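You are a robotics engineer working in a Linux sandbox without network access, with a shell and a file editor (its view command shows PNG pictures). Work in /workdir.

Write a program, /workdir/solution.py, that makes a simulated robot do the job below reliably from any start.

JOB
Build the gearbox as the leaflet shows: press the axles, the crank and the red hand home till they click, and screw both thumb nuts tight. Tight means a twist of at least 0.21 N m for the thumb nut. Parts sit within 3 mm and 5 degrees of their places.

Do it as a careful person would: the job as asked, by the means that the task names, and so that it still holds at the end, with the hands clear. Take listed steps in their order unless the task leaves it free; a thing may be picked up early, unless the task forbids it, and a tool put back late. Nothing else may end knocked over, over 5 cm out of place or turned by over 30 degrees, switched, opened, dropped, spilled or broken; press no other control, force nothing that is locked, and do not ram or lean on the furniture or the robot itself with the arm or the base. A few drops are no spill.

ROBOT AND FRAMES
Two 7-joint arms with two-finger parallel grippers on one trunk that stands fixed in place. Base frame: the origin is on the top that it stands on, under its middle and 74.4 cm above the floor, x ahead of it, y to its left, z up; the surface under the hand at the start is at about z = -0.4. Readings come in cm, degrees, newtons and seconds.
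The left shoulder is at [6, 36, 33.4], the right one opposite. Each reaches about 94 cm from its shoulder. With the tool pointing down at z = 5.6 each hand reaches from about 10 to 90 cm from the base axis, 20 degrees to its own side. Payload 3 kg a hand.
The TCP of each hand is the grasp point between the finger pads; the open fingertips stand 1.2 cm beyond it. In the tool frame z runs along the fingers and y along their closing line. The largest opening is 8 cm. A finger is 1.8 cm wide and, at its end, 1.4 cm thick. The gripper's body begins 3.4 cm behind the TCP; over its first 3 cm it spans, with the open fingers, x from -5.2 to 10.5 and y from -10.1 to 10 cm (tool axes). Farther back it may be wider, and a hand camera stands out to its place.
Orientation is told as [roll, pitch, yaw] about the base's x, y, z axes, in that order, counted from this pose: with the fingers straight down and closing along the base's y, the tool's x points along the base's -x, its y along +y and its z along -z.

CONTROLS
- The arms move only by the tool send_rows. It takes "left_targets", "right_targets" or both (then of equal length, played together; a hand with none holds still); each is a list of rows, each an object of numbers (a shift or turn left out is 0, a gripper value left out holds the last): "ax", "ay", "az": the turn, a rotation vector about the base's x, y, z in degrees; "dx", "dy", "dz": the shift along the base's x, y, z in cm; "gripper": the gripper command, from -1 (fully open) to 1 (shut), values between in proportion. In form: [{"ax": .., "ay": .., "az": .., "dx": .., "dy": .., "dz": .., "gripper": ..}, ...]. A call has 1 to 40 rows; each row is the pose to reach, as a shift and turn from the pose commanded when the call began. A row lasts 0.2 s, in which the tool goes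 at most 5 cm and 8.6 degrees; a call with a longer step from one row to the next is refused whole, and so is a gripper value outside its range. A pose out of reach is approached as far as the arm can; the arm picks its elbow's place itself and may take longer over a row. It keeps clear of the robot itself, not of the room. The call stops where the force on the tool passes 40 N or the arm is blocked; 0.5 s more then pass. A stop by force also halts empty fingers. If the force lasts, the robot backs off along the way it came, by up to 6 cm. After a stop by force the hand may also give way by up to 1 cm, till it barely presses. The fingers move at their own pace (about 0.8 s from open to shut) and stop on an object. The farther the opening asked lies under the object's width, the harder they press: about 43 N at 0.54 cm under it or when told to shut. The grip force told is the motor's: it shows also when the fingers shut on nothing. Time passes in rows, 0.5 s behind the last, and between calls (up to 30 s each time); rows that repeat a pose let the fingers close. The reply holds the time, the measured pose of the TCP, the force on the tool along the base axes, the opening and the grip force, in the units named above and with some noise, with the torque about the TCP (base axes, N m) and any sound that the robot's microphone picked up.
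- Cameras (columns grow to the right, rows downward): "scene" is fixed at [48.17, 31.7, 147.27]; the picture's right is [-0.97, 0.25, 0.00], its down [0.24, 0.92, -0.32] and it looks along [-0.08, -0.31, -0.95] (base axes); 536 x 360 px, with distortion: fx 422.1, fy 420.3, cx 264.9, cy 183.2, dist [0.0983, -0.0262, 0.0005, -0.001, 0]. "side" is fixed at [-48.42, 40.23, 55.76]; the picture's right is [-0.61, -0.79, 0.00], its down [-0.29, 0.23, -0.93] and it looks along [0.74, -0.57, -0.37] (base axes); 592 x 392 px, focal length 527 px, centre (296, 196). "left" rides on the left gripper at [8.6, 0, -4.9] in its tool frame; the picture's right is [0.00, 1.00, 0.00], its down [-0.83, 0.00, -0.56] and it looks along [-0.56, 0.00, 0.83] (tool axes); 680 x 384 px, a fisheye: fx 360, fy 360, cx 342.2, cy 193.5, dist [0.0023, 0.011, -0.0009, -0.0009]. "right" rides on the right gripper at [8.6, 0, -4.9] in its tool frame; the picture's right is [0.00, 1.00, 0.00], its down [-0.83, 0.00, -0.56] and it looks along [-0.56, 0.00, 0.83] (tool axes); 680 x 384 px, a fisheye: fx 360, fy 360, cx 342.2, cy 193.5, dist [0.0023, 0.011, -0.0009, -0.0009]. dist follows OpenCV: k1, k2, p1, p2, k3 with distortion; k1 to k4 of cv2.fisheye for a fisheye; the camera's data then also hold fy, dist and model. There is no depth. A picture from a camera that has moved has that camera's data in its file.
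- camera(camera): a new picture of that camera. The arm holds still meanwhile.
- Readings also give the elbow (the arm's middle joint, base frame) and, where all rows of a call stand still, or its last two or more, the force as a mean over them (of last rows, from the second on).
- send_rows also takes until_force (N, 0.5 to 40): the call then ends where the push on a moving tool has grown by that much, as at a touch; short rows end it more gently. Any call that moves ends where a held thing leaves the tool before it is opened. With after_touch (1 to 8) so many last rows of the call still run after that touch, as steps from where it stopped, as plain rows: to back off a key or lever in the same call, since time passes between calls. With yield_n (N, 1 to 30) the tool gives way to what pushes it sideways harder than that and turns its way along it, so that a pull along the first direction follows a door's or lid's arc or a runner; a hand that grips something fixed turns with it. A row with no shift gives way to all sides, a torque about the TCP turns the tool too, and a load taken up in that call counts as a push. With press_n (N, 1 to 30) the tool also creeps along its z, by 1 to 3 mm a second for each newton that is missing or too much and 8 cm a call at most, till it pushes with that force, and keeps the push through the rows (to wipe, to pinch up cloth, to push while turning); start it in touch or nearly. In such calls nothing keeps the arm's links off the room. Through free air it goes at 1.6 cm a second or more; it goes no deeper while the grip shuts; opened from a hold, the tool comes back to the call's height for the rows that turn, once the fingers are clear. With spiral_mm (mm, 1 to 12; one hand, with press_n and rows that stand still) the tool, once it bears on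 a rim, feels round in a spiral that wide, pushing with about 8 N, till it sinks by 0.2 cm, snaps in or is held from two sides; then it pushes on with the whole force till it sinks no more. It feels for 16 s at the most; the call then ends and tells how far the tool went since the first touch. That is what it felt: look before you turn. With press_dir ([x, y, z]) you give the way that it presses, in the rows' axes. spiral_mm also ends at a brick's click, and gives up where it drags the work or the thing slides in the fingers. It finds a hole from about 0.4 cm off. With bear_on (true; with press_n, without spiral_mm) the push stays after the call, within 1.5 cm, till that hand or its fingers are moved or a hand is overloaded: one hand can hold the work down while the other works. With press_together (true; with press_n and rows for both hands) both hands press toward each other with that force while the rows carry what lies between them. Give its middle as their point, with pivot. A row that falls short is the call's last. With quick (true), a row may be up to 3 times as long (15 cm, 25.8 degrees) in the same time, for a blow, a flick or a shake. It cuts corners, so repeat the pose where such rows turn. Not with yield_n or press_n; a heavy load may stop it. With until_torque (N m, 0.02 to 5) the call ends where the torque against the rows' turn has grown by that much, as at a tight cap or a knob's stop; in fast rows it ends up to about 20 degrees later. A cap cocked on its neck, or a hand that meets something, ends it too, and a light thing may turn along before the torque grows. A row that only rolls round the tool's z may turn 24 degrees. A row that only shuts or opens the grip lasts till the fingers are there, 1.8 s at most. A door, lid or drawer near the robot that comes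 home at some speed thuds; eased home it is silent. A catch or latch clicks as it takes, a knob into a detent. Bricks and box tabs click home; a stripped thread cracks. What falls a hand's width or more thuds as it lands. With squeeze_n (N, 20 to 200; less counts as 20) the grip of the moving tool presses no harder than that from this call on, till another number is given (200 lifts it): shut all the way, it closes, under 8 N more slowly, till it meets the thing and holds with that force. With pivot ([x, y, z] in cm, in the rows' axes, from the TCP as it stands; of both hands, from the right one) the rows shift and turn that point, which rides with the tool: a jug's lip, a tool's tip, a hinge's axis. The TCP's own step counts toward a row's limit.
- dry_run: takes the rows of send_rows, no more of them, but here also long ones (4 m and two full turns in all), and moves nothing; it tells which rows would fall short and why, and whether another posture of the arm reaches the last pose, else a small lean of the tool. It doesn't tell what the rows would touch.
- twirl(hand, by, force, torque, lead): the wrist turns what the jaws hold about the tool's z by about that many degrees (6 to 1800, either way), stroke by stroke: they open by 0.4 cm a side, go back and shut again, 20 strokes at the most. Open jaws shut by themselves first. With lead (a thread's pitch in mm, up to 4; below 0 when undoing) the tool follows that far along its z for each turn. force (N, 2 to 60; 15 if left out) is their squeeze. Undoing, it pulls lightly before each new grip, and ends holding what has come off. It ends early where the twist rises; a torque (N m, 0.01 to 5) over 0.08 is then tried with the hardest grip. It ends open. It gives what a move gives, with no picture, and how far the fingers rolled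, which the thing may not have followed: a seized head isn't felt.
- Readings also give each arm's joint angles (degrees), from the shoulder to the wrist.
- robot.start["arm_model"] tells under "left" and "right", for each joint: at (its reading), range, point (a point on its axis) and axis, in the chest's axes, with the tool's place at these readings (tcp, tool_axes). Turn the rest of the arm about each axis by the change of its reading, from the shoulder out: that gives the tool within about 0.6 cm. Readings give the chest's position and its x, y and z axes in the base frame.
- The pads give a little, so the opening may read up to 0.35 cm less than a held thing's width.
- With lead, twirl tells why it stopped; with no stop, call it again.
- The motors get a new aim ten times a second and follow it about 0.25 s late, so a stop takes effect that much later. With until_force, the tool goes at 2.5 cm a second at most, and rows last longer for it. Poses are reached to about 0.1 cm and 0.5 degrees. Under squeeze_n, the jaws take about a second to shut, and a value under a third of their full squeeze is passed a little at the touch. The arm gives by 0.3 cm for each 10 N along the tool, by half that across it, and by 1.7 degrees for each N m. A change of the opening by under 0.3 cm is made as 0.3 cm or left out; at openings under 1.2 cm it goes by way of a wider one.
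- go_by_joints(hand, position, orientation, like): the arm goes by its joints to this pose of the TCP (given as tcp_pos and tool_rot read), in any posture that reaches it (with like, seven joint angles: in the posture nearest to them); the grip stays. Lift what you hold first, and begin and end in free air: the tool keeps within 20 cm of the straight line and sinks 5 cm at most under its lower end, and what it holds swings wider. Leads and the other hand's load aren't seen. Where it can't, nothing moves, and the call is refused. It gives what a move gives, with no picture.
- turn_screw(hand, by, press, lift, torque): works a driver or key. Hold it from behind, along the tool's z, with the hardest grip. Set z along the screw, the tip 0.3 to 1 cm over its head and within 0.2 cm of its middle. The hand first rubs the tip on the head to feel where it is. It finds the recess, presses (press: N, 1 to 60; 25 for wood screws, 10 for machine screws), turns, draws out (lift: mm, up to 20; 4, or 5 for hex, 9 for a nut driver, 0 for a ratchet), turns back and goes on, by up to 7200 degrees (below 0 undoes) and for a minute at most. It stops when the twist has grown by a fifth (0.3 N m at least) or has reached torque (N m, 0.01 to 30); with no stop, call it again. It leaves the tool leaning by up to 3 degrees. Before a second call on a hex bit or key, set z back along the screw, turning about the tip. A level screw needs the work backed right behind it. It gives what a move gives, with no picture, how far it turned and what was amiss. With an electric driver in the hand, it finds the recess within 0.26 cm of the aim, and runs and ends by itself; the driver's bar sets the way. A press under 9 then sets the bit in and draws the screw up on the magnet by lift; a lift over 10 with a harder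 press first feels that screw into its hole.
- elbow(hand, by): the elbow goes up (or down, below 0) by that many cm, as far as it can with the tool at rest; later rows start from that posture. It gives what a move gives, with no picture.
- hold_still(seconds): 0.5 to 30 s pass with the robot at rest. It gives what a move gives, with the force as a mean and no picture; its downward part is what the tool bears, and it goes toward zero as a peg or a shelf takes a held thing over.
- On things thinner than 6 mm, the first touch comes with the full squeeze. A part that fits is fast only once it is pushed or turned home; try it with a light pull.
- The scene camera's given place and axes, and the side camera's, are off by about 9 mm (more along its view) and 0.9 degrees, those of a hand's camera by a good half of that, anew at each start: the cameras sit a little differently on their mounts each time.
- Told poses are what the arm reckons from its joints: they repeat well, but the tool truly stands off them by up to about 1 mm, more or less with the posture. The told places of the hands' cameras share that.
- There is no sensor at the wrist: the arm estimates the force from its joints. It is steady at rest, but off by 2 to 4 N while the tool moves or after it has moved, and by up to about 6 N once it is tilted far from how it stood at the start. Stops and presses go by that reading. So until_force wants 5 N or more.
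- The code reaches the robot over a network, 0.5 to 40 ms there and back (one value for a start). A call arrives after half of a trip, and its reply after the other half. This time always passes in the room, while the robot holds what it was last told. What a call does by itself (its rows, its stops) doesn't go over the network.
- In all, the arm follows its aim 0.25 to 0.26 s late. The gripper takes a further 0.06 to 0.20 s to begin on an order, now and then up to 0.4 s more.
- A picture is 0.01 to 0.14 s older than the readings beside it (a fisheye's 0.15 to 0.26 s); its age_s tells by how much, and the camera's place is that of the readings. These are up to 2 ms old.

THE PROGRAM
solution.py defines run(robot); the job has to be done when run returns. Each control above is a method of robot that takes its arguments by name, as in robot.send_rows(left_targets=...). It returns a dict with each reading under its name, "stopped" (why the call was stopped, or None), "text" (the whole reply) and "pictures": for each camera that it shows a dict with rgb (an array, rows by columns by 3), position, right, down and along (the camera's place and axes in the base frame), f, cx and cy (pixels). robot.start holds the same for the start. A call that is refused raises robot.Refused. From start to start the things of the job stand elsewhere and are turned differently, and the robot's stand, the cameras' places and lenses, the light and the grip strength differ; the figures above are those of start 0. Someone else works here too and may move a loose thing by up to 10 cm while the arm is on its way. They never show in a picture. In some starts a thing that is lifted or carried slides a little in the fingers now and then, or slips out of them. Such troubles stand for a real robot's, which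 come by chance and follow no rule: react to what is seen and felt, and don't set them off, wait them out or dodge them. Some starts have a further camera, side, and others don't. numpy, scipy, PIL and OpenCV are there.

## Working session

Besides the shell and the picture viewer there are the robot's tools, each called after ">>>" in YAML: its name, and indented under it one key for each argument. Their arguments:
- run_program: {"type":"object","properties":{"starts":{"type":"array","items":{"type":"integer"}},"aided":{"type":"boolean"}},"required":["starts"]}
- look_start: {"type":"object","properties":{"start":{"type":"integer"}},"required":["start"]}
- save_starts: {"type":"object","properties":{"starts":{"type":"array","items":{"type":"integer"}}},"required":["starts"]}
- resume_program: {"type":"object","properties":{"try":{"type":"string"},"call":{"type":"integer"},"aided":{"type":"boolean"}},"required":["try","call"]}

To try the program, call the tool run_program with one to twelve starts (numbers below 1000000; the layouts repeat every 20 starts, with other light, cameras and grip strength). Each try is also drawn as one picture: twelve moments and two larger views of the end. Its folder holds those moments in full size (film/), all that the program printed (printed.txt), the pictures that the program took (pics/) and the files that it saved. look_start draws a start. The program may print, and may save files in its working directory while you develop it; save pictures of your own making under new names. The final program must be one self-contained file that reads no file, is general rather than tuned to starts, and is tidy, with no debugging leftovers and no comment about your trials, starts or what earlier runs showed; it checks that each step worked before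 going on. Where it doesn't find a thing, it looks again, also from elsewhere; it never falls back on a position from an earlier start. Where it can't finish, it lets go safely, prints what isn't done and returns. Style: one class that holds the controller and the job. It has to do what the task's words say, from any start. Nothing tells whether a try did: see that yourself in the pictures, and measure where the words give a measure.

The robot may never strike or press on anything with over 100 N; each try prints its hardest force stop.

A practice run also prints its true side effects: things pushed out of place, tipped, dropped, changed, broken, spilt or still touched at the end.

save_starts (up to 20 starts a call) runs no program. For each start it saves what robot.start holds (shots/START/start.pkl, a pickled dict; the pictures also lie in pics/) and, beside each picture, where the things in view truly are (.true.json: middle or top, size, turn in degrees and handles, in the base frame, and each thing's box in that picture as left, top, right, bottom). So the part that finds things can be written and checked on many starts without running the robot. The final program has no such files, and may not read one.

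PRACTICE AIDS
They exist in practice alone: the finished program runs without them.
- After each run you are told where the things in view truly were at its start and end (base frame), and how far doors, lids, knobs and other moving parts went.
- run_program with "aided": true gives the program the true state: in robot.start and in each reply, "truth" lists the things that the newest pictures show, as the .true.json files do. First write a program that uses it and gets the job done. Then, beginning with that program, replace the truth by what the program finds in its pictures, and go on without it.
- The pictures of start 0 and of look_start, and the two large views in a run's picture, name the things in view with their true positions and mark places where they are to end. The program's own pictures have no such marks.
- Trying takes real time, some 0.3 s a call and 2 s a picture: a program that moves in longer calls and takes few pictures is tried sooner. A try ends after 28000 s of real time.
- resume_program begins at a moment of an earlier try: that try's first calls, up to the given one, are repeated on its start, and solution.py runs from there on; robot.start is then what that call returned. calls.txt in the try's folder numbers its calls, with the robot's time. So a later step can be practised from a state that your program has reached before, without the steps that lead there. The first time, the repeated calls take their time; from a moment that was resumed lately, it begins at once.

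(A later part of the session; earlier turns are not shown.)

```bash
cd /workdir; for s in 131 51 1071 1091; do echo == $s; grep -v "^    #\|^part\|agree\|feel\|picked" runs/063_start$s/printed.txt | cut -c1-170 | head -60; done
```

```text
== 131
table 0.01
  pick tall collar right [ 6.53 14.04  0.01] tilt 20 w 1.8 cost 2.18 [ 36.  27.  46. 133.   1.  33.  72.]
  put down tall collar [24.    4.    0.01] 1.0
  drag short collar right [2.02 2.22 0.  ] [-13.  25. 108.] [ 4.17 18.09  4.42] [ 33.  42.  49. 130.  -7.  22. -24.]
Setback: no hand got at the short collar.
  located short collar [10.34 21.19 -0.  ] -> [10.09 20.8  -0.  ] up 1.0 belief 0.8
  pick short collar right [10.09 20.8  -0.  ] tilt -20 w 1.8 cost 2.9 [ 89.  25.   2. 136.  35.  -0. -38.]
  put down short collar [28.   10.    0.01] 1.0
  drag short collar right [6.76 1.83 0.  ] [ 51. -15.  -2.] [13.82 23.09  3.67] [49. 53. 25. 92. 25. 70. 63.]
Setback: no hand got at the short collar.
  located short collar [20.11 29.86  0.  ] -> [19.84 29.83  0.  ] up 1.0 belief 0.85
  pick short collar right [19.84 29.83  0.  ] tilt -20 w 1.8 cost 2.43 [ 39.  45.  37. 108. -14.  27. -57.]
  put down short collar [32.   16.    0.01] 1.0
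STEP 0 # 214 axle -8.175 t 507.7 real 760 base [25.11 24.39  0.02] -130.51
  pick axle right [42.18 38.83  0.5 ] tilt -20 w 0.8 cost 0.51 [63. 52.  2. 73. -1. 36. -3.]
  base moved [0.14 0.16 0.  ]
The axle has clicked home.
STEP 1 # 239 axle -2.725 t 557.4 real 796 base [25.25 24.56  0.01] -130.51
  pick axle left [51.76 46.06  0.5 ] tilt 32 w 0.8 cost 0.88 [-10.  23.  -2. 113.  -2.  76.  -4.]
  base moved [-0.07 -0.21  0.31]
The axle has clicked home.
STEP 2 # 263 axle 2.725 t 597.0 real 827 base [25.19 24.35  0.01] -130.2
  pick axle left [45.38 41.24  0.5 ] tilt 41 w 0.8 cost 1.42 [-16.  20.   4. 121.   6.  80.   8.]
The axle has clicked home.
STEP 3 # 286 axle 8.175 t 633.7 real 860 base [25.2  24.34  0.01] -130.24
  pick axle left [48.57 43.65  0.5 ] tilt 41 w 0.8 cost 1.35 [ -9.  25.  -1. 112.  -1.  84.  -2.]
The axle has clicked home.
STEP 4 # 307 short collar -8.175 t 665.1 real 888 base [25.16 24.3   0.01] -130.22
  pick short collar right [28.   10.    0.01] tilt -20 w 1.8 cost 0.48 [ 67.  19.  -2. 149.   0.  -8.   2.]
The short collar is in place.
STEP 5 # 331 short collar -2.725 t 705.1 real 917 base [25.27 24.18  0.01] -130.04
  pick short collar left [32.   16.    0.01] tilt 32 w 1.8 cost 0.93 [ 28.  14.   8. 143.   1.  56.   5.]
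  base moved [-0.07  0.17 -0.17]
The short collar is in place.
The medium collar is in place.
The tall collar is in place.
The pinion is in place.
The white gear is in place.
The blue gear is in place.
The green gear is in place.
The sleeve is in place.
The sleeve is in place.
The bridge is in place.
The ring is in place.
The nut is in place.
The nut is in place.
The crank is in place.
The red hand is in place.
The gearbox is built.
END t 746.7 real 946
                                                                                                                                                                          
== 51
table -0.08
  pick tall collar right [ 6.26 13.96 -0.08] tilt 20 w 1.8 cost 2.14 [ 36.  27.  46. 134.   0.  32.  74.]
Setback: the fingers missed the tall collar.
  located tall collar [ 6.29 14.   -0.08] -> [-1.44 10.02 -0.09] up 1.0 belief 0.94
  drag short collar right [3.9  3.13 0.  ] [-22.  -5. 134.] [11.53 22.7   2.77] [ 49.  38.  30. 129. -10.   2. -54.]
Setback: no hand got at the short collar.
  located short collar [12.02 22.15 -0.08] -> [ 9.04 20.76  0.82] up 0.0 belief 0.97
  pick short collar right [ 9.04 20.76  0.82] tilt -20 w 1.0 cost 4.32 [ 79.  24.  12. 136.  33.   1. -49.]
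  put down short collar [24.    4.    0.92] 0.0
  drag short collar right [6.12 3.39 0.  ] [ 53. -17.  -2.] [13.62 22.86  3.71] [51. 53. 22. 91. 29. 73. 63.]
Setback: no hand got at the short collar.
  located short collar [19.27 31.42 -0.08] -> [13.69 28.3  -0.11] up 1.0 belief 0.86
  drag short collar left [6.66 2.17 0.  ] [ 52. -15.  -2.] [13.8  23.04  3.59] [-38.  21.  53. 170.  11.  45.   1.]
Setback: no hand got at the short collar.
  located short collar [20.35 30.46 -0.11] -> [16.68 29.07 -0.07] up 1.0 belief 0.91
  drag short collar left [-0.64 -2.93  0.  ] [ 43.   9. -47.] [20.69 32.64  3.11] [ 93.  13. -55. 171.  -6.  43.  -3.]
Setback: no hand got at the short collar.
  located short collar [16.04 26.14 -0.07] -> [16.09 26.26 -0.07] up 1.0 belief 0.89
  pick short collar right [16.09 26.26 -0.07] tilt -20 w 1.8 cost 2.44 [ 56.  33.  22. 124.  -6.   8. -29.]
Setback: the fingers missed the short collar.
  located short collar [16.1  26.36 -0.07] -> [16.08 26.35 -0.07] up 1.0 belief 0.91
  pick short collar right [16.08 26.35 -0.07] tilt -20 w 1.8 cost 2.76 [ 42.  40.  36. 113.  -5.  30. -79.]
  put down short collar [28.   10.   -0.08] 1.0
STEP 0 # 369 axle -8.175 t 816.2 real 1109 base [25.04 24.38 -0.08] -130.27
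  pick axle right [41.95 38.7   0.52] tilt -20 w 0.8 cost 0.51 [63. 51.  2. 73. -1. 35. -3.]
The axle has clicked home.
STEP 1 # 389 axle -2.725 t 864.8 real 1148 base [25.09 24.4  -0.08] -130.26
  pick axle left [51.54 45.91  0.52] tilt 32 w 0.8 cost 0.88 [ -9.  23.  -2. 113.  -2.  75.  -4.]
The axle has clicked home.
STEP 2 # 411 axle 2.725 t 901.0 real 1184 base [25.07 24.36 -0.08] -130.14
  pick axle left [48.34 43.51  0.52] tilt 41 w 0.8 cost 1.36 [ -9.  25.  -1. 113.  -1.  83.  -2.]
The axle has clicked home.
STEP 3 # 434 axle 8.175 t 936.6 real 1221 base [25.09 24.37 -0.08] -130.18
  pick axle left [45.14 41.11  0.52] tilt 41 w 0.8 cost 1.34 [ -7.  20.  -0. 121.  -0.  80.  -0.]
The axle has clicked home.
STEP 4 # 459 short collar -8.175 t 974.9 real 1266 base [25.05 24.35 -0.08] -130.12
  pick short collar right [28.   10.   -0.08] tilt 20 w 1.8 cost 0.5 [ 72.  28.  -6. 117.  -1.  55. -11.]
The short collar is in place.
STEP 5 # 483 short collar -2.725 t 1015.7 real 1307 base [25.09 24.39 -0.08] -130.34
  pick short collar right [24.    4.    0.92] tilt -10 w 1.8 cost 0.47 [  71.   16.   -4.  138.   -0.   35. -187.]
  put down short collar [24.    4.   -0.08] 1.0
  pick short collar left [24.    4.   -0.08] tilt 32 w 1.8 cost 0.91 [ 62.  19.  -1. 135.  -0.  59.  -1.]
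The short collar is in place.
The medium collar is in place.
The tall collar is in place.
The pinion is in place.
The white gear is in place.
The blue gear is in place.
The green gear is in place.
The sleeve is in place.
The sleeve is in place.
The bridge is in place.
The ring is in place.
The nut is in place.
The nut is in place.
The crank is in place.
The red hand is in place.
The gearbox is built.
END t 1088.4 real 1379
                                                                                                                                                                          
== 1071
table -0.18
  pick tall collar right [ 6.6  13.91 -0.19] tilt 20 w 1.8 cost 2.11 [ 36.  27.  46. 134.   0.  32.  73.]
Setback: the fingers missed the tall collar.
  located tall collar [ 6.36 13.92 -0.19] -> [ 1.73 19.98 -0.19] up 1.0 belief 0.91
  drag short collar right [5.98 3.64 0.  ] [-20.  -6. 141.] [11.36 22.97  2.76] [ 51.  38.  29. 127.  -9.   6. -61.]
Setback: no hand got at the short collar.
  located short collar [14.42 22.53 -0.18] -> [ 8.65 19.08 -0.18] up 1.0 belief 0.89
  drag short collar right [-1.9  -4.63  0.  ] [-28.  -9. 110.] [18.58 29.7   3.08] [ 63.  43.  14. 117.  -7.  -7. -34.]
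Setback: no hand got at the short collar.
  located short collar [11.51 23.29 -0.18] -> [11.57 25.11 -0.19] up 1.0 belief 0.92
  drag short collar right [2.38 1.83 0.  ] [-21.  22. 119.] [ 4.38 16.78  4.06] [ 28.  44.  52. 135. -10.  16. -34.]
Setback: no hand got at the short collar.
  located short collar [11.03 20.91 -0.18] -> [10.8  20.75 -0.18] up 1.0 belief 0.71
  drag short collar right [ 2.5  -1.66  0.  ] [-32.  20. 147.] [ 8.86 21.87  3.97] [-150.  -52. -131.  116.   -2.   37.  -70.]
Setback: no hand got at the short collar.
  located short collar [14.06 23.44 -0.19] -> [13.76 24.1  -0.19] up 1.0 belief 0.93
  pick short collar right [13.76 24.1  -0.19] tilt -20 w 1.8 cost 3.37 [ 71.  29.  10. 123.  35.  19. -84.]
  put down short collar [26.    6.   -0.18] 1.0
  drag short collar right [2.77 1.15 0.  ] [-18.  25.  89.] [ 6.35 20.75  4.28] [-147.  -44. -133.  132.  -16.    5.   -2.]
  drag short collar right [-2.38 -1.83  0.  ] [-19.  25. 103.] [ 7.08 20.71  4.29] [-151.  -47. -130.  129.  -13.   14.  -18.]
  drag short collar right [-4.62 -1.91  0.  ] [-22.  25. 117.] [ 7.18 19.5   4.28] [-153.  -48. -128.  128.   -9.   22.  -36.]
  drag short collar right [2.38 1.83 0.  ] [-18.  25.  89.] [ 6.35 20.75  4.28] [-147.  -44. -133.  132.  -16.    5.   -2.]
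STEP 0 # 282 axle -8.175 t 674.9 real 1076 base [25.13 24.29 -0.2 ] -130.67
  pick axle right [42.22 38.7   0.28] tilt -20 w 0.8 cost 0.52 [62. 52.  2. 73. -1. 35. -3.]
The axle has clicked home.
STEP 1 # 303 axle -2.725 t 723.7 real 1110 base [25.13 24.3  -0.18] -130.77
  pick axle left [51.79 45.94  0.28] tilt 32 w 0.8 cost 0.88 [-10.  24.  -2. 113.  -2.  75.  -3.]
The axle has clicked home.
STEP 2 # 330 axle 2.725 t 768.2 real 1153 base [25.13 24.28 -0.18] -130.24
  pick axle left [48.6  43.52  0.28] tilt 41 w 0.8 cost 1.37 [ -9.  25.  -0. 112.  -1.  83.  -2.]
The axle has clicked home.
STEP 3 # 350 axle 8.175 t 798.5 real 1184 base [25.16 24.29 -0.18] -130.25
  pick axle left [45.41 41.11  0.28] tilt 32 w 0.8 cost 0.83 [ -7.  14.  -0. 128.  -0.  70.  -0.]
The axle has clicked home.
STEP 4 # 373 short collar -8.175 t 835.5 real 1224 base [25.15 24.3  -0.18] -130.21
  pick short collar right [26.    6.   -0.18] tilt 20 w 1.8 cost 0.43 [ 69.  23.  -4. 126.  -1.  51.  -5.]
The short collar is in place.
STEP 5 # 397 short collar -2.725 t 873.8 real 1263 base [25.11 24.33 -0.18] -130.68
  drag short collar right [1.83 2.38 0.  ] [-18.  17. 110.] [ 6.   19.07  3.69] [ 38.  40.  44. 132. -10.  13. -25.]
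Setback: no hand got at the short collar.
  located short collar [12.63 23.13 -0.18] -> [12.21 22.85 -0.18] up 1.0 belief 0.91
  pick short collar right [12.21 22.85 -0.18] tilt -20 w 1.8 cost 2.58 [ 45.  33.  34. 129.  -7.  11. -48.]
The short collar is in place.
The medium collar is in place.
The tall collar is in place.
The pinion is in place.
The white gear is in place.
The blue gear is in place.
The green gear is in place.
The sleeve is in place.
The sleeve is in place.
The bridge is in place.
The ring is in place.
The nut is in place.
The nut is in place.
The crank is in place.
The red hand is in place.
The gearbox is built.
END t 996.7 real 1450
                                                                                                                                                                          
== 1091
table -0.48
  pick short collar right [ 8.84 12.   -0.48] tilt 20 w 1.8 cost 2.24 [ 28.  28.  48. 140.  -2.  24.  83.]
  put down short collar [24.   -4.   -0.48] 1.0
  pick tall collar right [ 6.97  7.02 -0.48] tilt -20 w 1.8 cost 2.99 [  17.   30.   61.  141.  -18.   39. -115.]
  put down tall collar [28.    2.   -0.48] 1.0
  drag nut right [-5.59 -9.47  0.  ] [ 41.   2. 142.] [-14.74  -4.19   2.69] [136.  29.  -9. 127.  -5.  65. -12.]
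Setback: no hand got at the nut.
  located nut [-17.37  -9.81  -0.49] -> [-17.43  -9.71  -0.49] up 1.0 belief 0.98
STEP 0 # 198 axle -8.175 t 495.1 real 817 base [25.68 17.4  -0.49] -130.26
  pick axle right [42.63 31.71  0.11] tilt 0 w 0.8 cost 0.25 [  62.   53.    0.   64.   -0.   63. -110.]
The axle has clicked home.
STEP 1 # 223 axle -2.725 t 546.9 real 857 base [25.65 17.35 -0.48] -130.22
  pick axle right [45.83 34.11  0.11] tilt 20 w 0.8 cost 0.43 [  66.   47.   -6.   82.    2.   32. -171.]
The axle has clicked home.
STEP 2 # 244 axle 2.725 t 581.0 real 887 base [25.68 17.35 -0.48] -130.29
  pick axle right [49.03 36.52  0.11] tilt 20 w 0.8 cost 0.92 [  63.   55.   -5.   67.    2.   38. -172.]
The axle has clicked home.
STEP 3 # 266 axle 8.175 t 615.7 real 915 base [25.64 17.35 -0.48] -130.28
  pick axle left [52.22 38.92  0.11] tilt 20 w 0.8 cost 0.42 [ -6.  15.   2. 126.   0.  59.   3.]
The axle has clicked home.
STEP 4 # 292 short collar -8.175 t 659.4 real 947 base [25.67 17.32 -0.48] -130.19
  pick short collar right [24.   -4.   -0.48] tilt 0 w 1.8 cost 0.14 [ 61.   5.   0. 161.   0.  13. -52.]
The short collar is in place.
STEP 5 # 316 short collar -2.725 t 698.8 real 975 base [25.63 17.33 -0.48] -130.2
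  pick short collar right [13.91 21.   -0.48] tilt -20 w 1.8 cost 1.06 [ 59.  27.  19. 136.  -5.   0. -22.]
The short collar is in place.
The medium collar is in place.
The tall collar is in place.
The pinion is in place.
The white gear is in place.
The blue gear is in place.
The green gear is in place.
The sleeve is in place.
The sleeve is in place.
The bridge is in place.
The ring is in place.
The nut is in place.
The nut is in place.
The crank is in place.
The red hand is in place.
The gearbox is built.
END t 740.1 real 1006
                                                                                                                                                                          
```

```bash
cd /workdir && ./mk.sh final && rm -rf /tmp/src_064 && cp -r src /tmp/src_064 && cat src/10_head.py src/15_things.py src/16_init.py src/18_kinds.py src/20_see.py
```

```text
"""Builds the gearbox of the leaflet with two arms and their hand cameras.

Lengths are in cm, angles in degrees and forces in N. Places are in the robot's base frame,
and a pose is a 4 x 4 matrix.
"""
import re
from contextlib import suppress
from functools import partial
from heapq import merge
from itertools import islice, product
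from types import SimpleNamespace

import cv2
import numpy as np
from scipy.sparse.csgraph import dijkstra
from scipy.spatial import ConvexHull
from scipy.spatial.transform import Rotation


class GearboxBuilder:
    """The controller (kinematics, collision checks, moves, vision) and the assembly job."""

    # ------------------------------------------------------------------ the robot
    HANDS = ("left", "right")
    SIDE = {"left": 1, "right": -1}
    DOWN = np.diag([-1.0, 1.0, -1.0, 1.0])
    # Modified Denavit-Hartenberg rows: length, sine of the twist, offset.
    LINKS = ((0, 0, 0), (0, -1, 0), (0, 1, 31.6), (8.25, 1, 0), (-8.25, -1, 38.4), (0, 1, 0), (8.8, 1, 0))
    TOOL_LENGTH = 20.7
    JOINT_SIGN = {"left": np.array([-1, 1, -1, -1, -1, -1, -1]), "right": np.array([1, 1, 1, -1, 1, -1, 1])}
    JOINT_ZERO = np.array([0, 0, 0, 0, 0, 180, 0])
    JOINT_WEIGHT = np.array([1, 1, 0.7, 0.8, 0.4, 0.4, 0.2])
    # Balls that cover an arm: link, centre in the link's frame, radius.
    ARM = np.array([
        (0, -1, 0, -28.4, 8), (0, -7, 0, -29, 9),
        (1, 0, -7.5, 0, 6), (1, 0, -3, -6, 5.5), (1, 0, 0, -12, 6), (1, 0, 0, -18, 7.5),
        (2, 0, 0, 0, 6), (2, 0, 0, 7.5, 6), (2, 0, -7, 3, 6), (2, 0, -12, 0, 6), (2, 0, -17, 0, 6),
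        (3, 0, 0, -10, 6), (3, 0, 0, -6, 5), (3, 8, 6, 0, 5.5), (3, 8, 0, 0, 5.5),
        (4, -8, 9.5, 0, 6), (4, 0, 0, 6, 5.5), (4, -8, 6, 0, 5.5), (4, -8.25, 16.4, 0, 6),
        (5, 0, 7.5, 0, 5.5), (5, 0, 4, -17, 4), (6, 0, 0, 0, 5), (6, 8.8, -1, 0, 4.8), (6, 8.8, 3.5, 0, 5.2),
        (7, 0, 0, 7, 4.8)])
    # Balls that cover the gripper's body and its camera, in the tool frame.
    PALM = np.array(
        [(0, y, -5.7, 2.3) for y in range(-8, 9, 2)] + [(0, y, -9.5, 3.0) for y in (-7.4, -3.7, 0, 3.7, 7.4)]
        + [(x, y, -4.4, 1.0) for x in (-1, 1) for y in (-9.2, 9.2)]
        + [(0, -6.5, -13, 2.8), (0, 6.5, -13, 2.8), (9.0, 0, -7.0, 2.0), (5.5, 0, -7.5, 1.5), (-3.5, 0, -7.2, 2.2)]
        + [(x, y, z, 0.7) for x, z in ((8.75, -5.05), (-4.7, -5.05)) for y in (-1.2, 1.2)])
    # The robot keeps its grippers out of a drum round each arm's foot: how far its axis lies ahead and inward
    # of the shoulder's, its radius, its bottom and its top.
    DRUM = (0.55, 9.65, 3.1, 14.5)
    # Balls that cover the mast between the arms and the head on it.
    MAST = np.array(
        [(0, 0, 1, 6.2), (0, 0, 5, 6.0)] + [(x, y, 11.2, 2.2) for x in (3.5, 6.8) for y in (-1.5, 1.5)]
        + [(-4.5, 0, 11.5, 3.5), (-9.5, 0, 12, 4.5), (-20, 0, 104, 14)]
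        + [(-0.21 * z, 0, 12 + z, 3.0) for z in range(0, 90, 4)])
    # Corners of a generous hull round one finger, from its pad outward.
    FINGER = np.array([(x, y, z) for x in (-1.4, 1.4) for y, z in ((-0.2, 1.6), (1.9, 1.6), (-0.2, -3.4), (3.6, -3.4))])
    # The corner of each open finger that faces the camera, and the middle of the pads along the tool.
    TIPS = {"neutral": [np.array([(0.87, 4.05 * side, 0.93), (0.87, 5.45 * side, 0.93), (0.87, 5.45 * side, -0.55)])
                        for side in (1, -1)]}
    CAMERA = (8.6, 0, -4.9)
    PAD = 0.35
    # The most by which the arm gives for each newton, and a push that takes the stiffest fit home.
    GIVE, FIRM = 0.06, 32
    MOST_STRAIN = 4.0
    # Leans of the tool about the fingers' closing line; at those over zero the camera is on the upper side.
    TILTS = (0, 20, -20, 32, -32, 41, -41, 50, 56)

    # ------------------------------------------------------------------ the things
    # A colour is where all its rows are positive. A row weighs log(R/G), log(G/B) and log brightness,
    # each taken relative to the table's wood, and adds a constant.
    COLOURS = {
        "any": ((0, 0, 0, 1),),
        "wood": ((1, 0, 0, .06), (-1, 0, 0, .06), (0, 1, 0, .1), (0, -1, 0, .1)),
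        "beech": ((1, .2, 0, -.052), (-1, 0, 0, .2), (-1, .6, 0, .075), (0, -1, -.15, .27)),
        "grey": ((-.5, -.85, 0, -.17), (0, 1, 0, .55), (1, -.6, 0, .2), (-1, .6, 0, .09), (0, 0, .3, .3)),
        "neutral": ((-.5, -.85, 0, -.1), (0, 1, 0, .55)),
        "steel": ((-.5, -.85, 0, -.14), (0, 1, 0, .55)),
        "blue": ((0, -1, 0, -.5),),
        "green": ((-1, .6, 0, -.3),),
        "orange": ((1, -.17, 0, -.22), (-.4, 1, 0, .2), (.6, .5, .1, -.15)),
        "red": ((1, -.6, 0, -.48), (.4, -1, 0, -.2)),
        "brass": ((0, 1, .15, -.27), (-1, .17, 0, .2), (1, 0, 0, .2)),
        "brown": ((1, -.6, 0, -.085), (-1, .6, 0, .35), (0, 0, -.3, -.04), (-1, 0, 0, .36)),
        "black": ((0, -.3, -.3, -.35), (1, -.6, 0, .2), (-1, .6, 0, .12), (0, 1, 0, .6), (0, -1, 0, .3))}
    COLOURS["white"] = COLOURS["grey"]
    # The thickness of the plates under the arms' feet, and the friction of a part on the table.
    FOOT_PLATE, FRICTION = 0.2, 0.5
    # No part is let go leaning so that it stands taller than this.
    TALLEST = 8.5
    # The base's thickness, its holes and studs along its length, and the slots of the axles' holder.
    PLATE = 2.0
    HOLES = (-8.175, -2.725, 2.725, 8.175)
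    STUDS = (-14.48, 14.48)
    STUD_TOP = 10.8
    SLOTS = (-6, -2, 2, 6)
    # The studs' pitch, and the twist in N m that a nut has to resist: 0.21 and a margin for the reading.
    PITCH, TIGHT = 0.125, 0.3
    # Where a hole is felt for, in turn: along the fingers' pads, where a part may be off most, and across them.
    PECKS = ((0, 0), (0.2, 0), (-0.2, 0), (0, 0.18), (0, -0.18), (0.4, 0), (-0.4, 0),
             (0.25, 0.2), (-0.25, -0.2), (0.25, -0.2), (-0.25, 0.2), (0.6, 0), (-0.6, 0))
    # Turns at which a wheel is tried, ever finer, over the pitch of its 24 teeth.
    MESHING = (0, 7.5, -3.75, 3.75, -5.6, -1.9, 1.9, 5.6)
    # The map of the table has cells of 1 cm and reaches this far each way from the robot.
    MAP = 130
    # The leaflet leans back from its lower edge by at least this slope, and is no higher than this.
    LEAN, LEAFLET_TOP = 0.4, 28.5
    # The leaflet's steps: the part, its place along the base, the height of its foot over the table
    # where it meets its hole or pin and where it is home, and how it goes on.
    STEPS = (
        [("axle", x, 2.0, 0.8, "press") for x in HOLES]
        + [(f"{size} collar", x, 8.1, 2.0, "slide") for size, x in zip(("short", "short", "medium", "tall"), HOLES)]
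        + [("pinion", HOLES[0], 8.1, 3.0, "slide"), ("white gear", HOLES[1], 8.1, 3.0, "mesh"),
           ("blue gear", HOLES[2], 8.1, 4.1, "mesh"), ("green gear", HOLES[3], 8.1, 5.2, "mesh")]
        + [("sleeve", x, 10.8, 2.0, "slide") for x in STUDS]
        + [("bridge", 0.0, 10.8, 7.35, "slide"), ("ring", HOLES[3], 10.5, 8.35, "slide")]
        + [("nut", x, 10.8, 8.35, "screw") for x in STUDS]
        + [("crank", HOLES[0], 9.9, 8.87, "press"), ("red hand", HOLES[3], 10.5, 9.52, "press")])

    class Setback(Exception):
        """A try did not work out: what went wrong, and the things that have to be looked for."""

    def __init__(self, robot):
        self.robot, self.state = robot, robot.start
        self.random = np.random.default_rng(0)
        model = robot.start["arm_model"]
        self.shoulder = {hand: np.add(robot.start["chest position"], model[hand]["point"][0]) for hand in self.HANDS}
        self.limits = {hand: np.array(model[hand]["range"]) for hand in self.HANDS}
        self.seating = {hand: np.eye(4) for hand in self.HANDS}
        self.aim = {hand: self.tool(hand) for hand in self.HANDS}
        self.barred = {hand: [] for hand in self.HANDS}
        self.trail = {hand: [self.joints(hand)] for hand in self.HANDS}
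        self.tints = {hand: [] for hand in self.HANDS}
        self.kinds = self.catalogue()
        self.parts, self.base, self.load = [], None, None
        self.clicked = False
        self.steps = [SimpleNamespace(name=name, x=x, entry=entry, home=home, how=how)
                      for name, x, entry, home, how in self.STEPS]
        self.table = -0.5
        self.wood = np.zeros((2 * self.MAP, 2 * self.MAP), np.uint8)
        self.margin = np.full(self.wood.shape, -99.0)
        self.free = np.array([(self.shoulder[hand] + 14 * self.toward(angle) - (back, 0, 0))[:2]
                              for hand in self.HANDS for angle in range(0, 360, 45) for back in (0, 20)])
        self.walls = self.backward = None
        for hand in self.HANDS:
            self.widen_room(self.robot_balls(hand, self.joints(hand))[:, :2])

    # ================================================================== the kit
    def catalogue(self):
        """Every kind of thing: its coloured solids (z is its axis, 0 its foot) and the ways it can lie."""
        cylinder, box = self.cylinder, self.box

        def kind(count, shape, hold=(0, 0), rests=((0, 0),), falls=(), **traits):
            corners = np.vstack([np.vstack(solids) for solids in shape.values()])
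            colour, solids = next(iter(shape.items()))
            cue = np.vstack(solids)

            def resting(pitch, roll=0):
                pose = self.pose(pitch=pitch, roll=roll)
                return self.raised(pose, -self.apply(pose, corners)[:, 2].min() * bool(pitch or roll))

            return SimpleNamespace(**{**dict(
                count=count, shape=shape, grip=hold[0], width=hold[1], corners=corners, colour=colour,
                height=corners[:, 2].max(), top=corners[np.hypot(*corners.T[:2]) < 2.5, 2].max(initial=0),
                length=np.ptp(cue, axis=0).max(), rests=[resting(*angles) for angles in rests],
                falls=[resting(*np.atleast_1d(angles)) for angles in falls],
                middle=(solids[0].mean(0) + (cue.min(0) + cue.max(0)) / 2) / 2,
                area=ConvexHull(cue, qhull_options="QJ").area / 4, match=0.3,
                turns=1, shifts=(0,), skews=range(-75, 91, 15), mirror=0.0, ends=1, sway=35, straddle=0.0), **traits})

        def turned(colour, *steps):
            return {colour: [cylinder(radius, 0, top) for radius, top in steps]}

        label = box((9.5, 15.5), (-4.7, -2.9), (self.PLATE + 0.04,))
        pointer = np.array([(x, y, z) for x, y in ((0.9, 0.4), (0.9, -0.4), (2.35, 0)) for z in (0, 0.45)])
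        bearings = [cylinder(0.97 if 5 < abs(x) < 10 else 0.46, 1, 1, x) for x in self.HOLES + self.STUDS]
        return {
            "base": kind(1, {"green": [label], "orange": [label * (-1, 1, 1)],
                             "grey": [box((-16.5, 16.5), (-5, 5), (self.PLATE,))],
                             "any": [cylinder(0.43, self.PLATE, self.PLATE, x) for x in self.HOLES]}, turns=2),
            "holder": kind(1, {"beech": [box((-8.5, 8.5), (-2.5, 2.5), (0, 3))]}, turns=2),
            "axle": kind(4, turned("steel", (0.39, 7.45)), (5.8, 0.8), rests=(), falls=(90, 57),
                         mirror=7.45, ends=2, sway=-1),
            "short collar": kind(2, turned("brass", (0.9, 1.0)), (1.0, 1.8), falls=(90,), ends=2),
            "medium collar": kind(1, turned("brass", (0.9, 2.1)), (1.5, 1.8), falls=(90,), ends=2, sway=24),
            "tall collar": kind(1, turned("brass", (0.9, 3.2)), (2.5, 1.8), falls=(90,), ends=2, sway=16),
            "pinion": kind(1, turned("orange", (1.85, 1), (0.9, 5.6), (0.5, 6.85)), (4.6, 1.8), falls=(103,), sway=24),
            "white gear": kind(1, turned("white", (3.55, 1), (1.05, 4.3)), (3.4, 2.1), falls=(130,), straddle=1.3),
            "blue gear": kind(1, turned("blue", (3.55, 1), (1.05, 3.2)), (3.1, 2.1), falls=(141,), straddle=1.3),
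            "green gear": kind(1, turned("green", (3.55, 1), (0.9, 4.05), (0.5, 5.3)), (3.1, 1.8), falls=(127,)),
            "sleeve": kind(2, turned("black", (1.1, 5.35)), (4.7, 2.2), falls=(90,), ends=2, sway=12, straddle=1.3),
            "bridge": kind(1, {"brown": [box((-16.45, 16.45), (-1.58, 1.58), (0, 1))], "any": bearings}, (1.0, 3.2),
                           turns=2, shifts=(0, 3, -3, 6, -6, 10, -10, 15, -15), skews=(0,), match=0.78),
            "ring": kind(1, turned("brass", (2.5, 0.9)), (1.0, 5.0), straddle=2.6),
            "nut": kind(2, {"brass": [cylinder(1.48, 0.5, 1.6), cylinder(0.7, 0, 0.6)]}, (1.2, 3.0),
                        falls=(90, 180), sway=20, straddle=1.3),
            "crank": kind(1, {"orange": [cylinder(1.1, 0, 1.6), box((0, 3.92), (-0.65, 0.65), (0, 0.6))],
                              "black": [cylinder(0.57, 0.6, 2.8, 3.33)]}, (1.6, 2.2), ((6.5, 90), (6.5, -90), (0, 0)),
                          turns=8, skews=range(-45, 46, 15)),
            "red hand": kind(1, {"red": [cylinder(1.1, 0, 1.6), pointer]}, (1.45, 2.2),
                             falls=((28, 90), (28, -90), (0, 180)), turns=12)}

    # ================================================================== pictures
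    def view(self, hand, picture, tool, opening):
        """A picture with its camera's told pose, and its colours measured against the table's wood."""
        rgb = picture["rgb"]
        told = np.eye(4)
        told[:3] = np.transpose([picture[key] for key in ("right", "down", "along", "position")])
        lens = np.array([[picture["f"], 0, picture["cx"]], [0, picture["fy"], picture["cy"]], [0, 0, 1]])
        view = SimpleNamespace(hand=hand, tool=tool, told=told, lens=lens, dist=np.array(picture["dist"], float),
                               rgb=rgb, masks={},
                               border=np.pad(np.zeros(np.subtract(rgb.shape[:2], 8), np.uint8), 4, constant_values=1))
        view.hidden = view.border.copy()
        for side in (1, -1):
            finger = self.apply(tool, (self.FINGER + (0, opening / 2, 0)) * (1, side, 1))
            cv2.fillConvexPoly(view.hidden, cv2.convexHull(self.project(view, finger).astype(np.int32)), 1)
        logs = np.log(cv2.GaussianBlur(rgb.astype(np.float32), (0, 0), 0.8) + 4)
        tint = np.dstack([logs[..., :2] - logs[..., 1:], logs.mean(2)])
        view.tint = (tint - self.wood_tint(view, tint)).astype(np.float32)
        return view

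    def wood_tint(self, view, tint):
        """How the table looks in a picture: at first, the colour just ahead that is a bit warmer than the fingers."""
        pixels = np.argwhere(view.hidden[::4, ::4] == 0) * 4
        samples, known = tint[tuple(pixels.T)], self.tints[view.hand]
        if known:
            wood, radii = np.median(known, 0), (0.08, 0.06)
        else:
            wood, radii = np.median(tint[view.hidden > view.border], 0) + (0.15, 0.26, 0.3), (0.14, 0.1, 0.06)
            distance = np.linalg.norm(self.cast(view, pixels[:, ::-1], self.table) - (30, 0, 0), axis=1)
            samples = samples[distance < np.quantile(distance, 0.2)]
        for radius in radii:
            near = np.linalg.norm(samples[:, :2] - wood[:2], axis=1) < radius
            if near.sum() > 100:
                wood = np.median(samples[near], 0)
        known.append(wood)
        return wood

    def mask(self, view, colour):
        """The pixels of a colour.

        Two are told from the grey base by their pattern: steel is a narrow band, and white is nowhere wide and smooth.
        """
        if colour not in view.masks:
            rows = np.array(self.COLOURS[colour], np.float32)
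            mask = (rows[:, :3] @ view.tint.reshape(-1, 3).T + rows[:, 3:] > 0).all(0).reshape(view.tint.shape[:2])
            if colour == "steel":
                layers = cv2.medianBlur(np.dstack([mask, view.tint[..., 2], mask]), 5)
                narrow = cv2.morphologyEx(layers, cv2.MORPH_TOPHAT, np.ones((35, 35))).max(2) > 0.16
                mask &= cv2.morphologyEx(narrow.astype(np.uint8), cv2.MORPH_CLOSE, np.ones((5, 5))) > 0
            if colour == "white":
                light = cv2.GaussianBlur(view.tint[..., 2], (0, 0), 1.3)
                smooth = (mask & (cv2.morphologyEx(light, cv2.MORPH_GRADIENT, np.ones((3, 3))) < 0.06)).astype(np.uint8)
                wide = cv2.distanceTransform(cv2.medianBlur(smooth, 5), cv2.DIST_L2, 3) > 14
                mask &= cv2.distanceTransform((~wide).astype(np.uint8), cv2.DIST_L2, 3) > 18
                mask &= cv2.dilate(cv2.erode(mask.astype(np.uint8), np.ones((11, 11))), np.ones((25, 25))) > 0
            view.masks[colour] = mask.astype(np.uint8)
        return view.masks[colour]

    def camera(self, view):
        """Where the camera truly was: its told pose, corrected by how it sits on its mount."""
        return view.told @ self.seating[view.hand]

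    def project(self, view, points, camera=None):
        camera = self.camera(view) if camera is None else camera
        local = (np.reshape(points, (-1, 3)) - camera[:3, 3]) @ camera[:3, :3]
        off_axis = np.hypot(local[:, 0], local[:, 1]) + 1e-9
        angle = np.minimum(np.arctan2(off_axis, local[:, 2]), 1.6)
        bent = angle * np.polyval(np.r_[view.dist[::-1], 1], angle ** 2)
        return local[:, :2] * (bent / off_axis)[:, None] * view.lens.diagonal()[:2] + view.lens[:2, 2]

    def rays(self, view, pixels):
        flat = cv2.fisheye.undistortPoints(np.reshape(pixels, (-1, 1, 2)).astype(float), view.lens, view.dist)
        rays = np.c_[flat[:, 0], np.ones(len(flat))] @ self.camera(view)[:3, :3].T
        return rays / np.linalg.norm(rays, axis=1)[:, None]

    def cast(self, view, pixels, height):
        """Where the pixels' rays meet a level plane."""
        eye, rays = self.camera(view)[:3, 3], self.rays(view, pixels)
        return eye + rays * (height - eye[2]) / np.minimum(rays[:, 2:], -1e-3)

    @staticmethod
    def sample(image, pixels):
        """Values of an image at a grid of pixels."""
        return cv2.remap(image, pixels.astype(np.float32), None, cv2.INTER_LINEAR, borderMode=cv2.BORDER_REPLICATE)
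```

```bash
cd /workdir && cat src/60_handle.py
```

```text
    # ================================================================== taking and putting down
    def balls(self, kind):
        """Balls over a part, in its own frame."""
        corners = kind.corners
        inner = [corners[:8] * (share, 1, 1) for share in (1, 0.6, 0.2)]
        points = np.vstack([corners[::max(len(corners) // 24, 1)], *inner])
        return np.c_[points, np.full(len(points), 0.6)]

    def pick(self, pickup):
        """Looks at a part from close by, takes it and lifts it."""
        hand, part, kind = pickup.hand, pickup.part, pickup.part.kind
        part.taken_at, part.stuck, self.clicked = [part.pose], False, False
        self.go_to([pickup])
        view = self.look(hand)
        pose = self.refit([view], kind, part.pose, (24, 14, 8, 5, 4))
        agreement = self.agreement(view, self.shape(kind, pose), pose)
        if agreement is None or agreement < kind.match and part.confirmed:
            pose = part.pose
        elif agreement < kind.match:
            raise self.Setback(f"the {part.name} is not where it was", part)
        correction = pose @ np.linalg.inv(part.pose)
        pickup.way, part.pose = correction @ np.array(pickup.way), correction @ pickup.pose
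        if self.room_gap(*self.tool_balls(pickup.way, pickup.opening), self.blocks(part)).min() < -0.15:
            raise self.Setback(f"the {part.name} has to be taken in another way")
        if self.move(hand, pickup.way[1], until_force=20) and self.lower(hand, pickup.way[2], 0.5, 10) < 0.35:
            self.grip(hand, 0, squeeze_n=200)
        if not self.squeezes(hand) or abs(self.opening(hand) - pickup.width) > (0.4 if part.pose[2, 2] > 0.995 else 1):
            self.barred[hand].append(pickup.ending)
            self.release(hand, pickup.opening, pickup.way)
            raise self.Setback(f"the fingers missed the {part.name}", part)
        held, balls = np.linalg.inv(self.tool(hand)) @ part.pose, self.balls(kind)
        held[1, 3] = pickup.held[1, 3]
        balls[:, :3] = self.apply(held, balls[:, :3])
        self.load = SimpleNamespace(hand=hand, part=part, pickup=pickup, held=held, balls=balls,
                                    width=self.opening(hand))
        self.move(hand, pickup.way[1], 0.6)
        self.move(hand, pickup.way[0])

    def release(self, hand, opening, way):
        """Opens the fingers and goes back up a way."""
        self.load = None
        self.grip(hand, opening)
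        for pose in way[-2::-1]:
            self.move(hand, pose, 1.5)

    def seek(self, hand, mouth, depth=0.8):
        """Feels round a pose till the part sinks so deep into a hole or on to a pin; returns the shift that did it.

        The part may have slid in the fingers, so the highest touch tells the true level of the mouth.
        """
        sideways, pecks, heights, level = self.heading(mouth[:3, 1]), list(self.PECKS), {}, 0.0
        self.move(hand, self.raised(mouth, self.above(hand, mouth)))
        self.lower(hand, self.raised(mouth, 1.2), 0.3)
        while pecks:
            along, across = peck = pecks.pop(0)
            aside = along * self.toward(sideways - 90) + across * self.toward(sideways)
            if heights:
                self.move(hand, self.shifted(self.raised(mouth, self.above(hand, mouth)), aside))
            self.lower(hand, self.shifted(self.raised(mouth, level - depth - 0.35), aside), 0.12)
            heights[peck] = self.above(hand, mouth)
            if heights[peck] < level - depth:
                return aside + (0, 0, level)
            level, deepest = max(heights.values()), min(heights, key=heights.get)
            if heights[deepest] < level - depth - 0.05:
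                pecks.insert(0, deepest)
            self.move(hand, self.raised(self.aim[hand], 1.3))
        self.barred[hand].append(self.joints(hand))
        self.move(hand, self.raised(mouth, 3))
        raise self.Setback(f"the {self.load.part.name} did not go on", self.base)

    def put_down(self, stations):
        """Puts the carried part down at the first of some stations that the arm gets to."""
        part = self.load.part
        station = self.go_to(stations)
        self.move(station.hand, station.way[1])
        shift = self.seek(station.hand, self.raised(station.way[2], 2.4)) if self.holders_of(station.pose) else 0
        self.lower(station.hand, self.shifted(station.way[2], shift), 0.3)
        self.release(station.hand, station.opening, station.way)
        part.pose = station.pose

    def drag(self, part):
        """Draws a part that no hand can take to where one can; tells whether there was a way."""
        try:
            station = self.go_to(self.drags(part))
        except self.Setback:
            return False
        hand, way = station.hand, station.way
        if self.move(hand, way[1], 0.5) and self.lower(hand, self.raised(way[2], -0.9), 0.1) < 1.3:
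            pressing = self.raised(way[2], self.above(hand, way[2]) - 0.3)
            self.move(hand, pressing, 0.1)
            self.move(hand, self.shifted(pressing, station.shift), 0.4, until_force=30)
            part.pose = self.shifted(part.pose, station.shift)
        self.barred[hand].append(station.ending)
        self.release(hand, 8, self.way_to(self.aim[hand], 1.2, 1.5))
        return True

    def let_go(self):
        """Puts what a hand still carries back where it was taken, or on a free spot, or else down where the hand is."""
        if not self.load:
            return
        hand, pickup = self.load.hand, self.load.pickup
        back = [] if any(self.on_pin(pickup.pose, step) for step in self.steps) else [pickup] * 2
        for stations in back, self.setdowns(pickup, self.load.held, SimpleNamespace(hand=hand, tilt=0)):
            with suppress(self.Setback):
                if self.load:
                    self.put_down(stations)
        if self.load:
            here, self.load = self.aim[hand], None
            way = [here, self.raised(here, self.table + 1.3 - here[2, 3])]
            self.lower(hand, way[1], 0.5)
            self.release(hand, self.opening(hand) + 1.2, way)

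    # ================================================================== fitting
    def support(self, view, shape, pose):
        """The share of a shape's outline that lies on edges of a picture, lengthwise or else crosswise."""
        camera = np.linalg.inv(pose) @ self.camera(view)
        rows = self.edges(view, shape, camera, 5)
        here, *aside = (self.project(view, rows[:, :3] + by, camera) for by in ((0, 0, 0), (0.1, 0, 0), (0, 0.1, 0)))
        weights = np.minimum(((aside - here) * rows[:, 3:5]).sum(2) ** 2, 1)
        return ((weights @ ((rows[:, 8] > 0.5) & (np.abs(rows[:, 7]) < 3)) + 12) / (weights.sum(1) + 20)).min()

    def sight_base(self, hand):
        """Corrects the base's pose by a picture from close by."""
        view, shape = self.look(hand), self.shape(self.base.kind, self.base.pose)
        if self.load:
            carried = np.linalg.inv(self.base.pose) @ self.load.part.pose
            shape["cover"] = shape.get("cover", []) + [self.apply(carried, solid)
                                                       for solid in self.solids(self.load.part.kind.shape)]
        self.base.pose[2, 3] = self.table
        pose = self.fit([view], shape, self.base.pose, (0.3, 0.3, 0.1, 0, 0, 0.7), (6, 3, 2))
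        if self.support(view, shape, pose) > 0.45:
            self.base.pose = self.raised(pose, self.table - pose[2, 3])
        elif not self.base.confirmed:
            raise self.Setback("the base is not where it was", self.base)

    def thread(self, step):
        """Brings the carried part over its hole or pin, lowers it, turning a gear till its teeth mesh, and lets go."""
        hand, part, held = self.load.hand, self.load.part, self.load.held
        station = self.go_to(self.deliveries(hand, step, held, self.blocks()))
        self.sight_base(hand)
        over, mouth, _ = self.approach(step, held, station.turn)
        shift, outward = self.seek(hand, mouth, 0.4 if step.how == "press" else 0.8), 0.1 * self.base.pose[:3, 0]
        for turn in self.MESHING if step.how == "mesh" else (0,):
            end = self.shifted(self.approach(step, held, station.turn + turn)[2], shift + bool(turn) * outward)
            if turn:
                self.move(hand, self.raised(self.aim[hand], 0.7))
                self.move(hand, self.raised(end, self.above(hand, end)))
            if self.lower(hand, end, 0.2, 11 if turn else 7) < 0.55:
                break
        for force in (12, 24) if step.how == "press" and self.above(hand, end) < 1.6 else ():
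            if force == 12 or not self.clicked:
                self.move(hand, self.raised(end, -0.9), 0.08, until_force=force)
        self.release(hand, part.kind.width + 1, [self.raised(self.aim[hand], -self.above(hand, over)), end])

    def either_hand(self, options, x):
        """Yields stations of both hands at a place along the base, where they may touch what stands there."""
        blocks, place = self.blocks(), self.apply(self.base.pose, (x, 0, 0))
        return self.both_stations(options, blocks[np.hypot(*(blocks[:, :2] - place[:2]).T) > 0.8])

    def feel(self, x, top, straddle=0.0, press=False):
        """Lowers the fingertips on to a place along the base, and may press there till it clicks.

        Returns by how much they stay higher than the top that is expected.
        """
        options = []
        for yaw, tilt in product(range(0, 360, 15), self.TILTS):
            local = self.pose((x, 0, top), yaw, tilt) @ self.DOWN @ self.pose((0.8 * np.sign(tilt), 0, -1.2))
            options.append(SimpleNamespace(way=[self.raised(self.base.pose @ local, up) for up in (4.5, 0.2)],
                                           local=local, opening=straddle, cost=abs(tilt) / 25))
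        station = self.go_to(self.either_hand(options, x))
        hand = station.hand
        self.sight_base(hand)
        goal = self.base.pose @ station.local
        if self.lower(hand, self.raised(goal, 1), 0.4) < 0.2:
            self.lower(hand, self.raised(goal, -0.7), 0.1)
        high = self.above(hand, goal)
        for depth in np.arange(0.5, 2.4, 0.25) if press and -0.3 < high < 1.4 else ():
            drift = (self.tool(hand) - self.aim[hand])[:3, 3] * (1, 1, 0)
            self.move(hand, self.shifted(self.raised(goal, high - depth), -drift), 0.1)
            high = self.above(hand, goal)
            if self.clicked or self.state["stopped"] or self.force(hand)[2] > self.FIRM:
                break
        self.move(hand, self.raised(goal, 4.5), 1.5)
        return high

    def free_turn(self, hand, poses, blocks):
        """How many of some poses the tool can go through from where it is."""
        postures = self.trace(hand, self.joints(hand), poses, self.scene(hand, blocks), self.opening(hand))
        short = re.search(r"row (\d+)", self.robot.dry_run(**self.rows(hand, poses))["text"])
        return max(min(len(postures), int(short[1]) - 2 if short else len(poses)), 0)

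    def screw(self, step, high):
        """Runs a nut that stands so high down its stud, stroke by stroke; tells whether it then resisted two twists."""
        nut = self.part("nut", self.base.pose @ self.seat(step), 1)

        def turned(tool, angle, up=0.0):
            return nut.pose @ self.pose((0, 0, max(up, 0.05)), -angle) @ np.linalg.inv(nut.pose) @ tool

        options = [grasp for tilt in self.TILTS for grasp in self.grasps(nut, tilt, 0.8)]
        for option in options:
            tool = option.way[-1]
            option.way = [self.raised(tool, 4)] + [turned(tool, angle) for angle in (0, 20, 0, -20, 0)]
            option.cost *= 3
        station = self.go_to(self.either_hand(options, step.x))
        hand, tool, blocks = station.hand, station.way[-1], self.blocks()
        blocks = blocks[np.hypot(*(blocks[:, :2] - nut.pose[:2, 3]).T) > 0.8]
        if self.lower(hand, turned(tool, 0, high), 0.5) > 0.3:
            return False
        first, last = (pace * self.free_turn(hand, [turned(tool, pace * row, high) for row in range(1, 16)], blocks)
                       for pace in (-8, 8))

        def turn_to(angle, pace, lead=0.0, **options):
            start = -self.heading((self.aim[hand] @ np.linalg.inv(tool))[:3, 0])
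            angles = np.linspace(start, angle, int(np.clip(np.ceil(abs(angle - start) / pace), 1, 40)) + 1)[1:]
            self.follow(hand, [turned(tool, each, high - lead * (each - start) / 360) for each in angles], **options)
            return (-self.heading((self.tool(hand) @ np.linalg.inv(tool))[:3, 0]) - start) / 360

        resisted = 0
        for _ in range(150 if last - first > 30 else 0):
            turn_to(first, 8)
            turn_to(first + 4, 2)
            self.grip(hand, 0, squeeze_n=20 if high > -0.1 else 35)
            if high <= -0.1:
                turn_to(first + 24, 1.5, until_torque=self.TIGHT)
                resisted += "torque" in (self.state["stopped"] or "")
            if resisted < 2:
                high -= self.PITCH * turn_to(last, 8, self.PITCH, squeeze_n=20, until_torque=1.5 * self.TIGHT)
            self.grip(hand, station.opening)
            if resisted == 2 or high < -0.8:
                break
        self.move(hand, self.raised(self.aim[hand], 3.5), 1.5)
        return resisted == 2

    def settle(self, part, step):
        """Presses or screws home a part that is on its pin, as its step asks, and checks that it sits at its height."""
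        kind, seat, pressed, high = part.kind, self.base.pose @ self.seat(step), step.how == "press", 0
        if "collar" in part.name:
            hand = min(self.HANDS, key=lambda hand: np.linalg.norm((self.tool(hand) - seat)[:3, 3]))
            seen = (self.agreement(self.look(hand), self.shape(kind, seat), seat) or 0) > 0.4
            high = 0 if seen or self.belief(self.inspect(seat[:3, 3], 3), kind, seat) > 0.35 else -9
        elif not (pressed and self.clicked):
            high = self.feel(step.x, step.home + kind.top, kind.straddle, pressed)
            high = 0 if pressed and self.clicked else high
        if step.how == "screw" and -0.3 < high < 1.5:
            high = self.feel(step.x, step.home + kind.top, kind.straddle) if self.screw(step, high) else 1
            if high > 0.2:
                raise self.Setback("the nut did not come tight")
        turn, tolerance = self.heading((np.linalg.inv(seat) @ part.pose)[:3, 0]), 0.1 if pressed else 0.3
        part.pose = self.raised(seat @ self.pose(yaw=turn), high if high > -tolerance else 12)
        part.stuck = high > tolerance or high < -tolerance and pressed
        if high < -tolerance:
            raise self.Setback(f"the {part.name} is not at its place", part)
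        if high > tolerance:
            raise self.Setback(f"the {part.name} sits {high * 10:.0f} mm high")
        part.seat = self.seat(step, turn)

    # ================================================================== the job
    def recover(self, setback, step):
        """Empties the hand and finds again what a setback has put in doubt."""
        print(f"Setback: {setback.args[0]}.")
        things = [self.load.part] if self.load else []
        things += [thing for thing in setback.args[1:] if not (things and thing is things[0])]
        self.let_go()
        for thing in things:
            seat = self.base.pose @ self.seat(step)
            if thing is self.base:
                self.locate(thing)
            elif not self.on_pin(thing.pose, step):
                for holder in self.holders_of(thing.pose):
                    self.locate(holder)
                on_pin = [self.raised(seat, up) for up in np.arange(0, step.entry - step.home, 0.4)]
                self.locate(thing, thing.taken_at + on_pin)

    def attempt(self, step):
        """Takes a step one move further, keeping to a part that was taken before; tells whether it is done."""
        if not self.loose(step.name):
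            self.search([], [step.name], True)
        parts = self.loose(step.name)
        if not parts:
            raise self.Setback(f"the {step.name} was not found")
        threaded = [part for part in parts if self.on_pin(part.pose, step)]
        if threaded and not threaded[0].stuck:
            self.settle(threaded[0], step)
            return True
        parts = threaded or [part for part in parts if part.taken_at] or parts
        pickup, taker = self.plan(step, parts)
        if not pickup:
            self.drag(parts[0])
            raise self.Setback(f"no hand got at the {step.name}", parts[0])
        self.pick(pickup)
        if taker:
            self.put_down(self.setdowns(pickup, self.load.held, taker))
        else:
            self.thread(step)
        return False

    def make_room(self, _):
        """Moves a part away that no hand would get at once the gearbox stands; tells whether none is left to move."""
        cornered = [part for part in self.parts if part.name not in ("base", "holder", "axle")
                    and self.effort(part, self.blocks(part, True)) == np.inf]
        pickups = [pickup for part in cornered for pickup in self.all_pickups(part, self.blocks(part))]
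        for pickup in sorted(pickups, key=lambda pickup: pickup.cost)[:12]:
            taker = SimpleNamespace(hand=pickup.hand, tilt=0)
            if next(self.setdowns(pickup, pickup.held, taker), None):
                self.pick(pickup)
                self.put_down(self.setdowns(pickup, self.load.held, taker))
                return False
        for part in cornered:
            if all(pickup.part is not part for pickup in pickups) and self.drag(part):
                raise self.Setback(f"no hand got at the {part.name}", part)
        return True

    def persist(self, action, step):
        """Repeats an action until it is done, recovering from setbacks; a posture that failed is barred for a while."""
        for part in self.parts:
            part.confirmed = False
        for tries in range(24):
            if tries % 8 == 0:
                self.barred = {hand: [] for hand in self.HANDS}
            try:
                if action(step):
                    return
            except self.Setback as setback:
                self.recover(setback, step)
        raise self.Setback(f"too many tries at the {step.name}")

    def build(self):
        """Does the leaflet's steps in their order, and tells what is left if it cannot finish."""
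        left = list(self.steps)
        try:
            self.survey()
            with suppress(self.Setback):
                self.persist(self.make_room, left[0])
            while left:
                self.persist(self.attempt, left[0])
                print(f"The {left.pop(0).name} {'has clicked home' if self.clicked else 'is in place'}.")
            print("The gearbox is built.")
        except (self.Setback, self.robot.Refused) as trouble:
            print(f"Stopped: {trouble.args[0]}. Not done: {', '.join(step.name for step in left)}.")
            self.let_go()
        for hand in self.HANDS:
            self.park(hand)


def run(robot):
    GearboxBuilder(robot).build()
```

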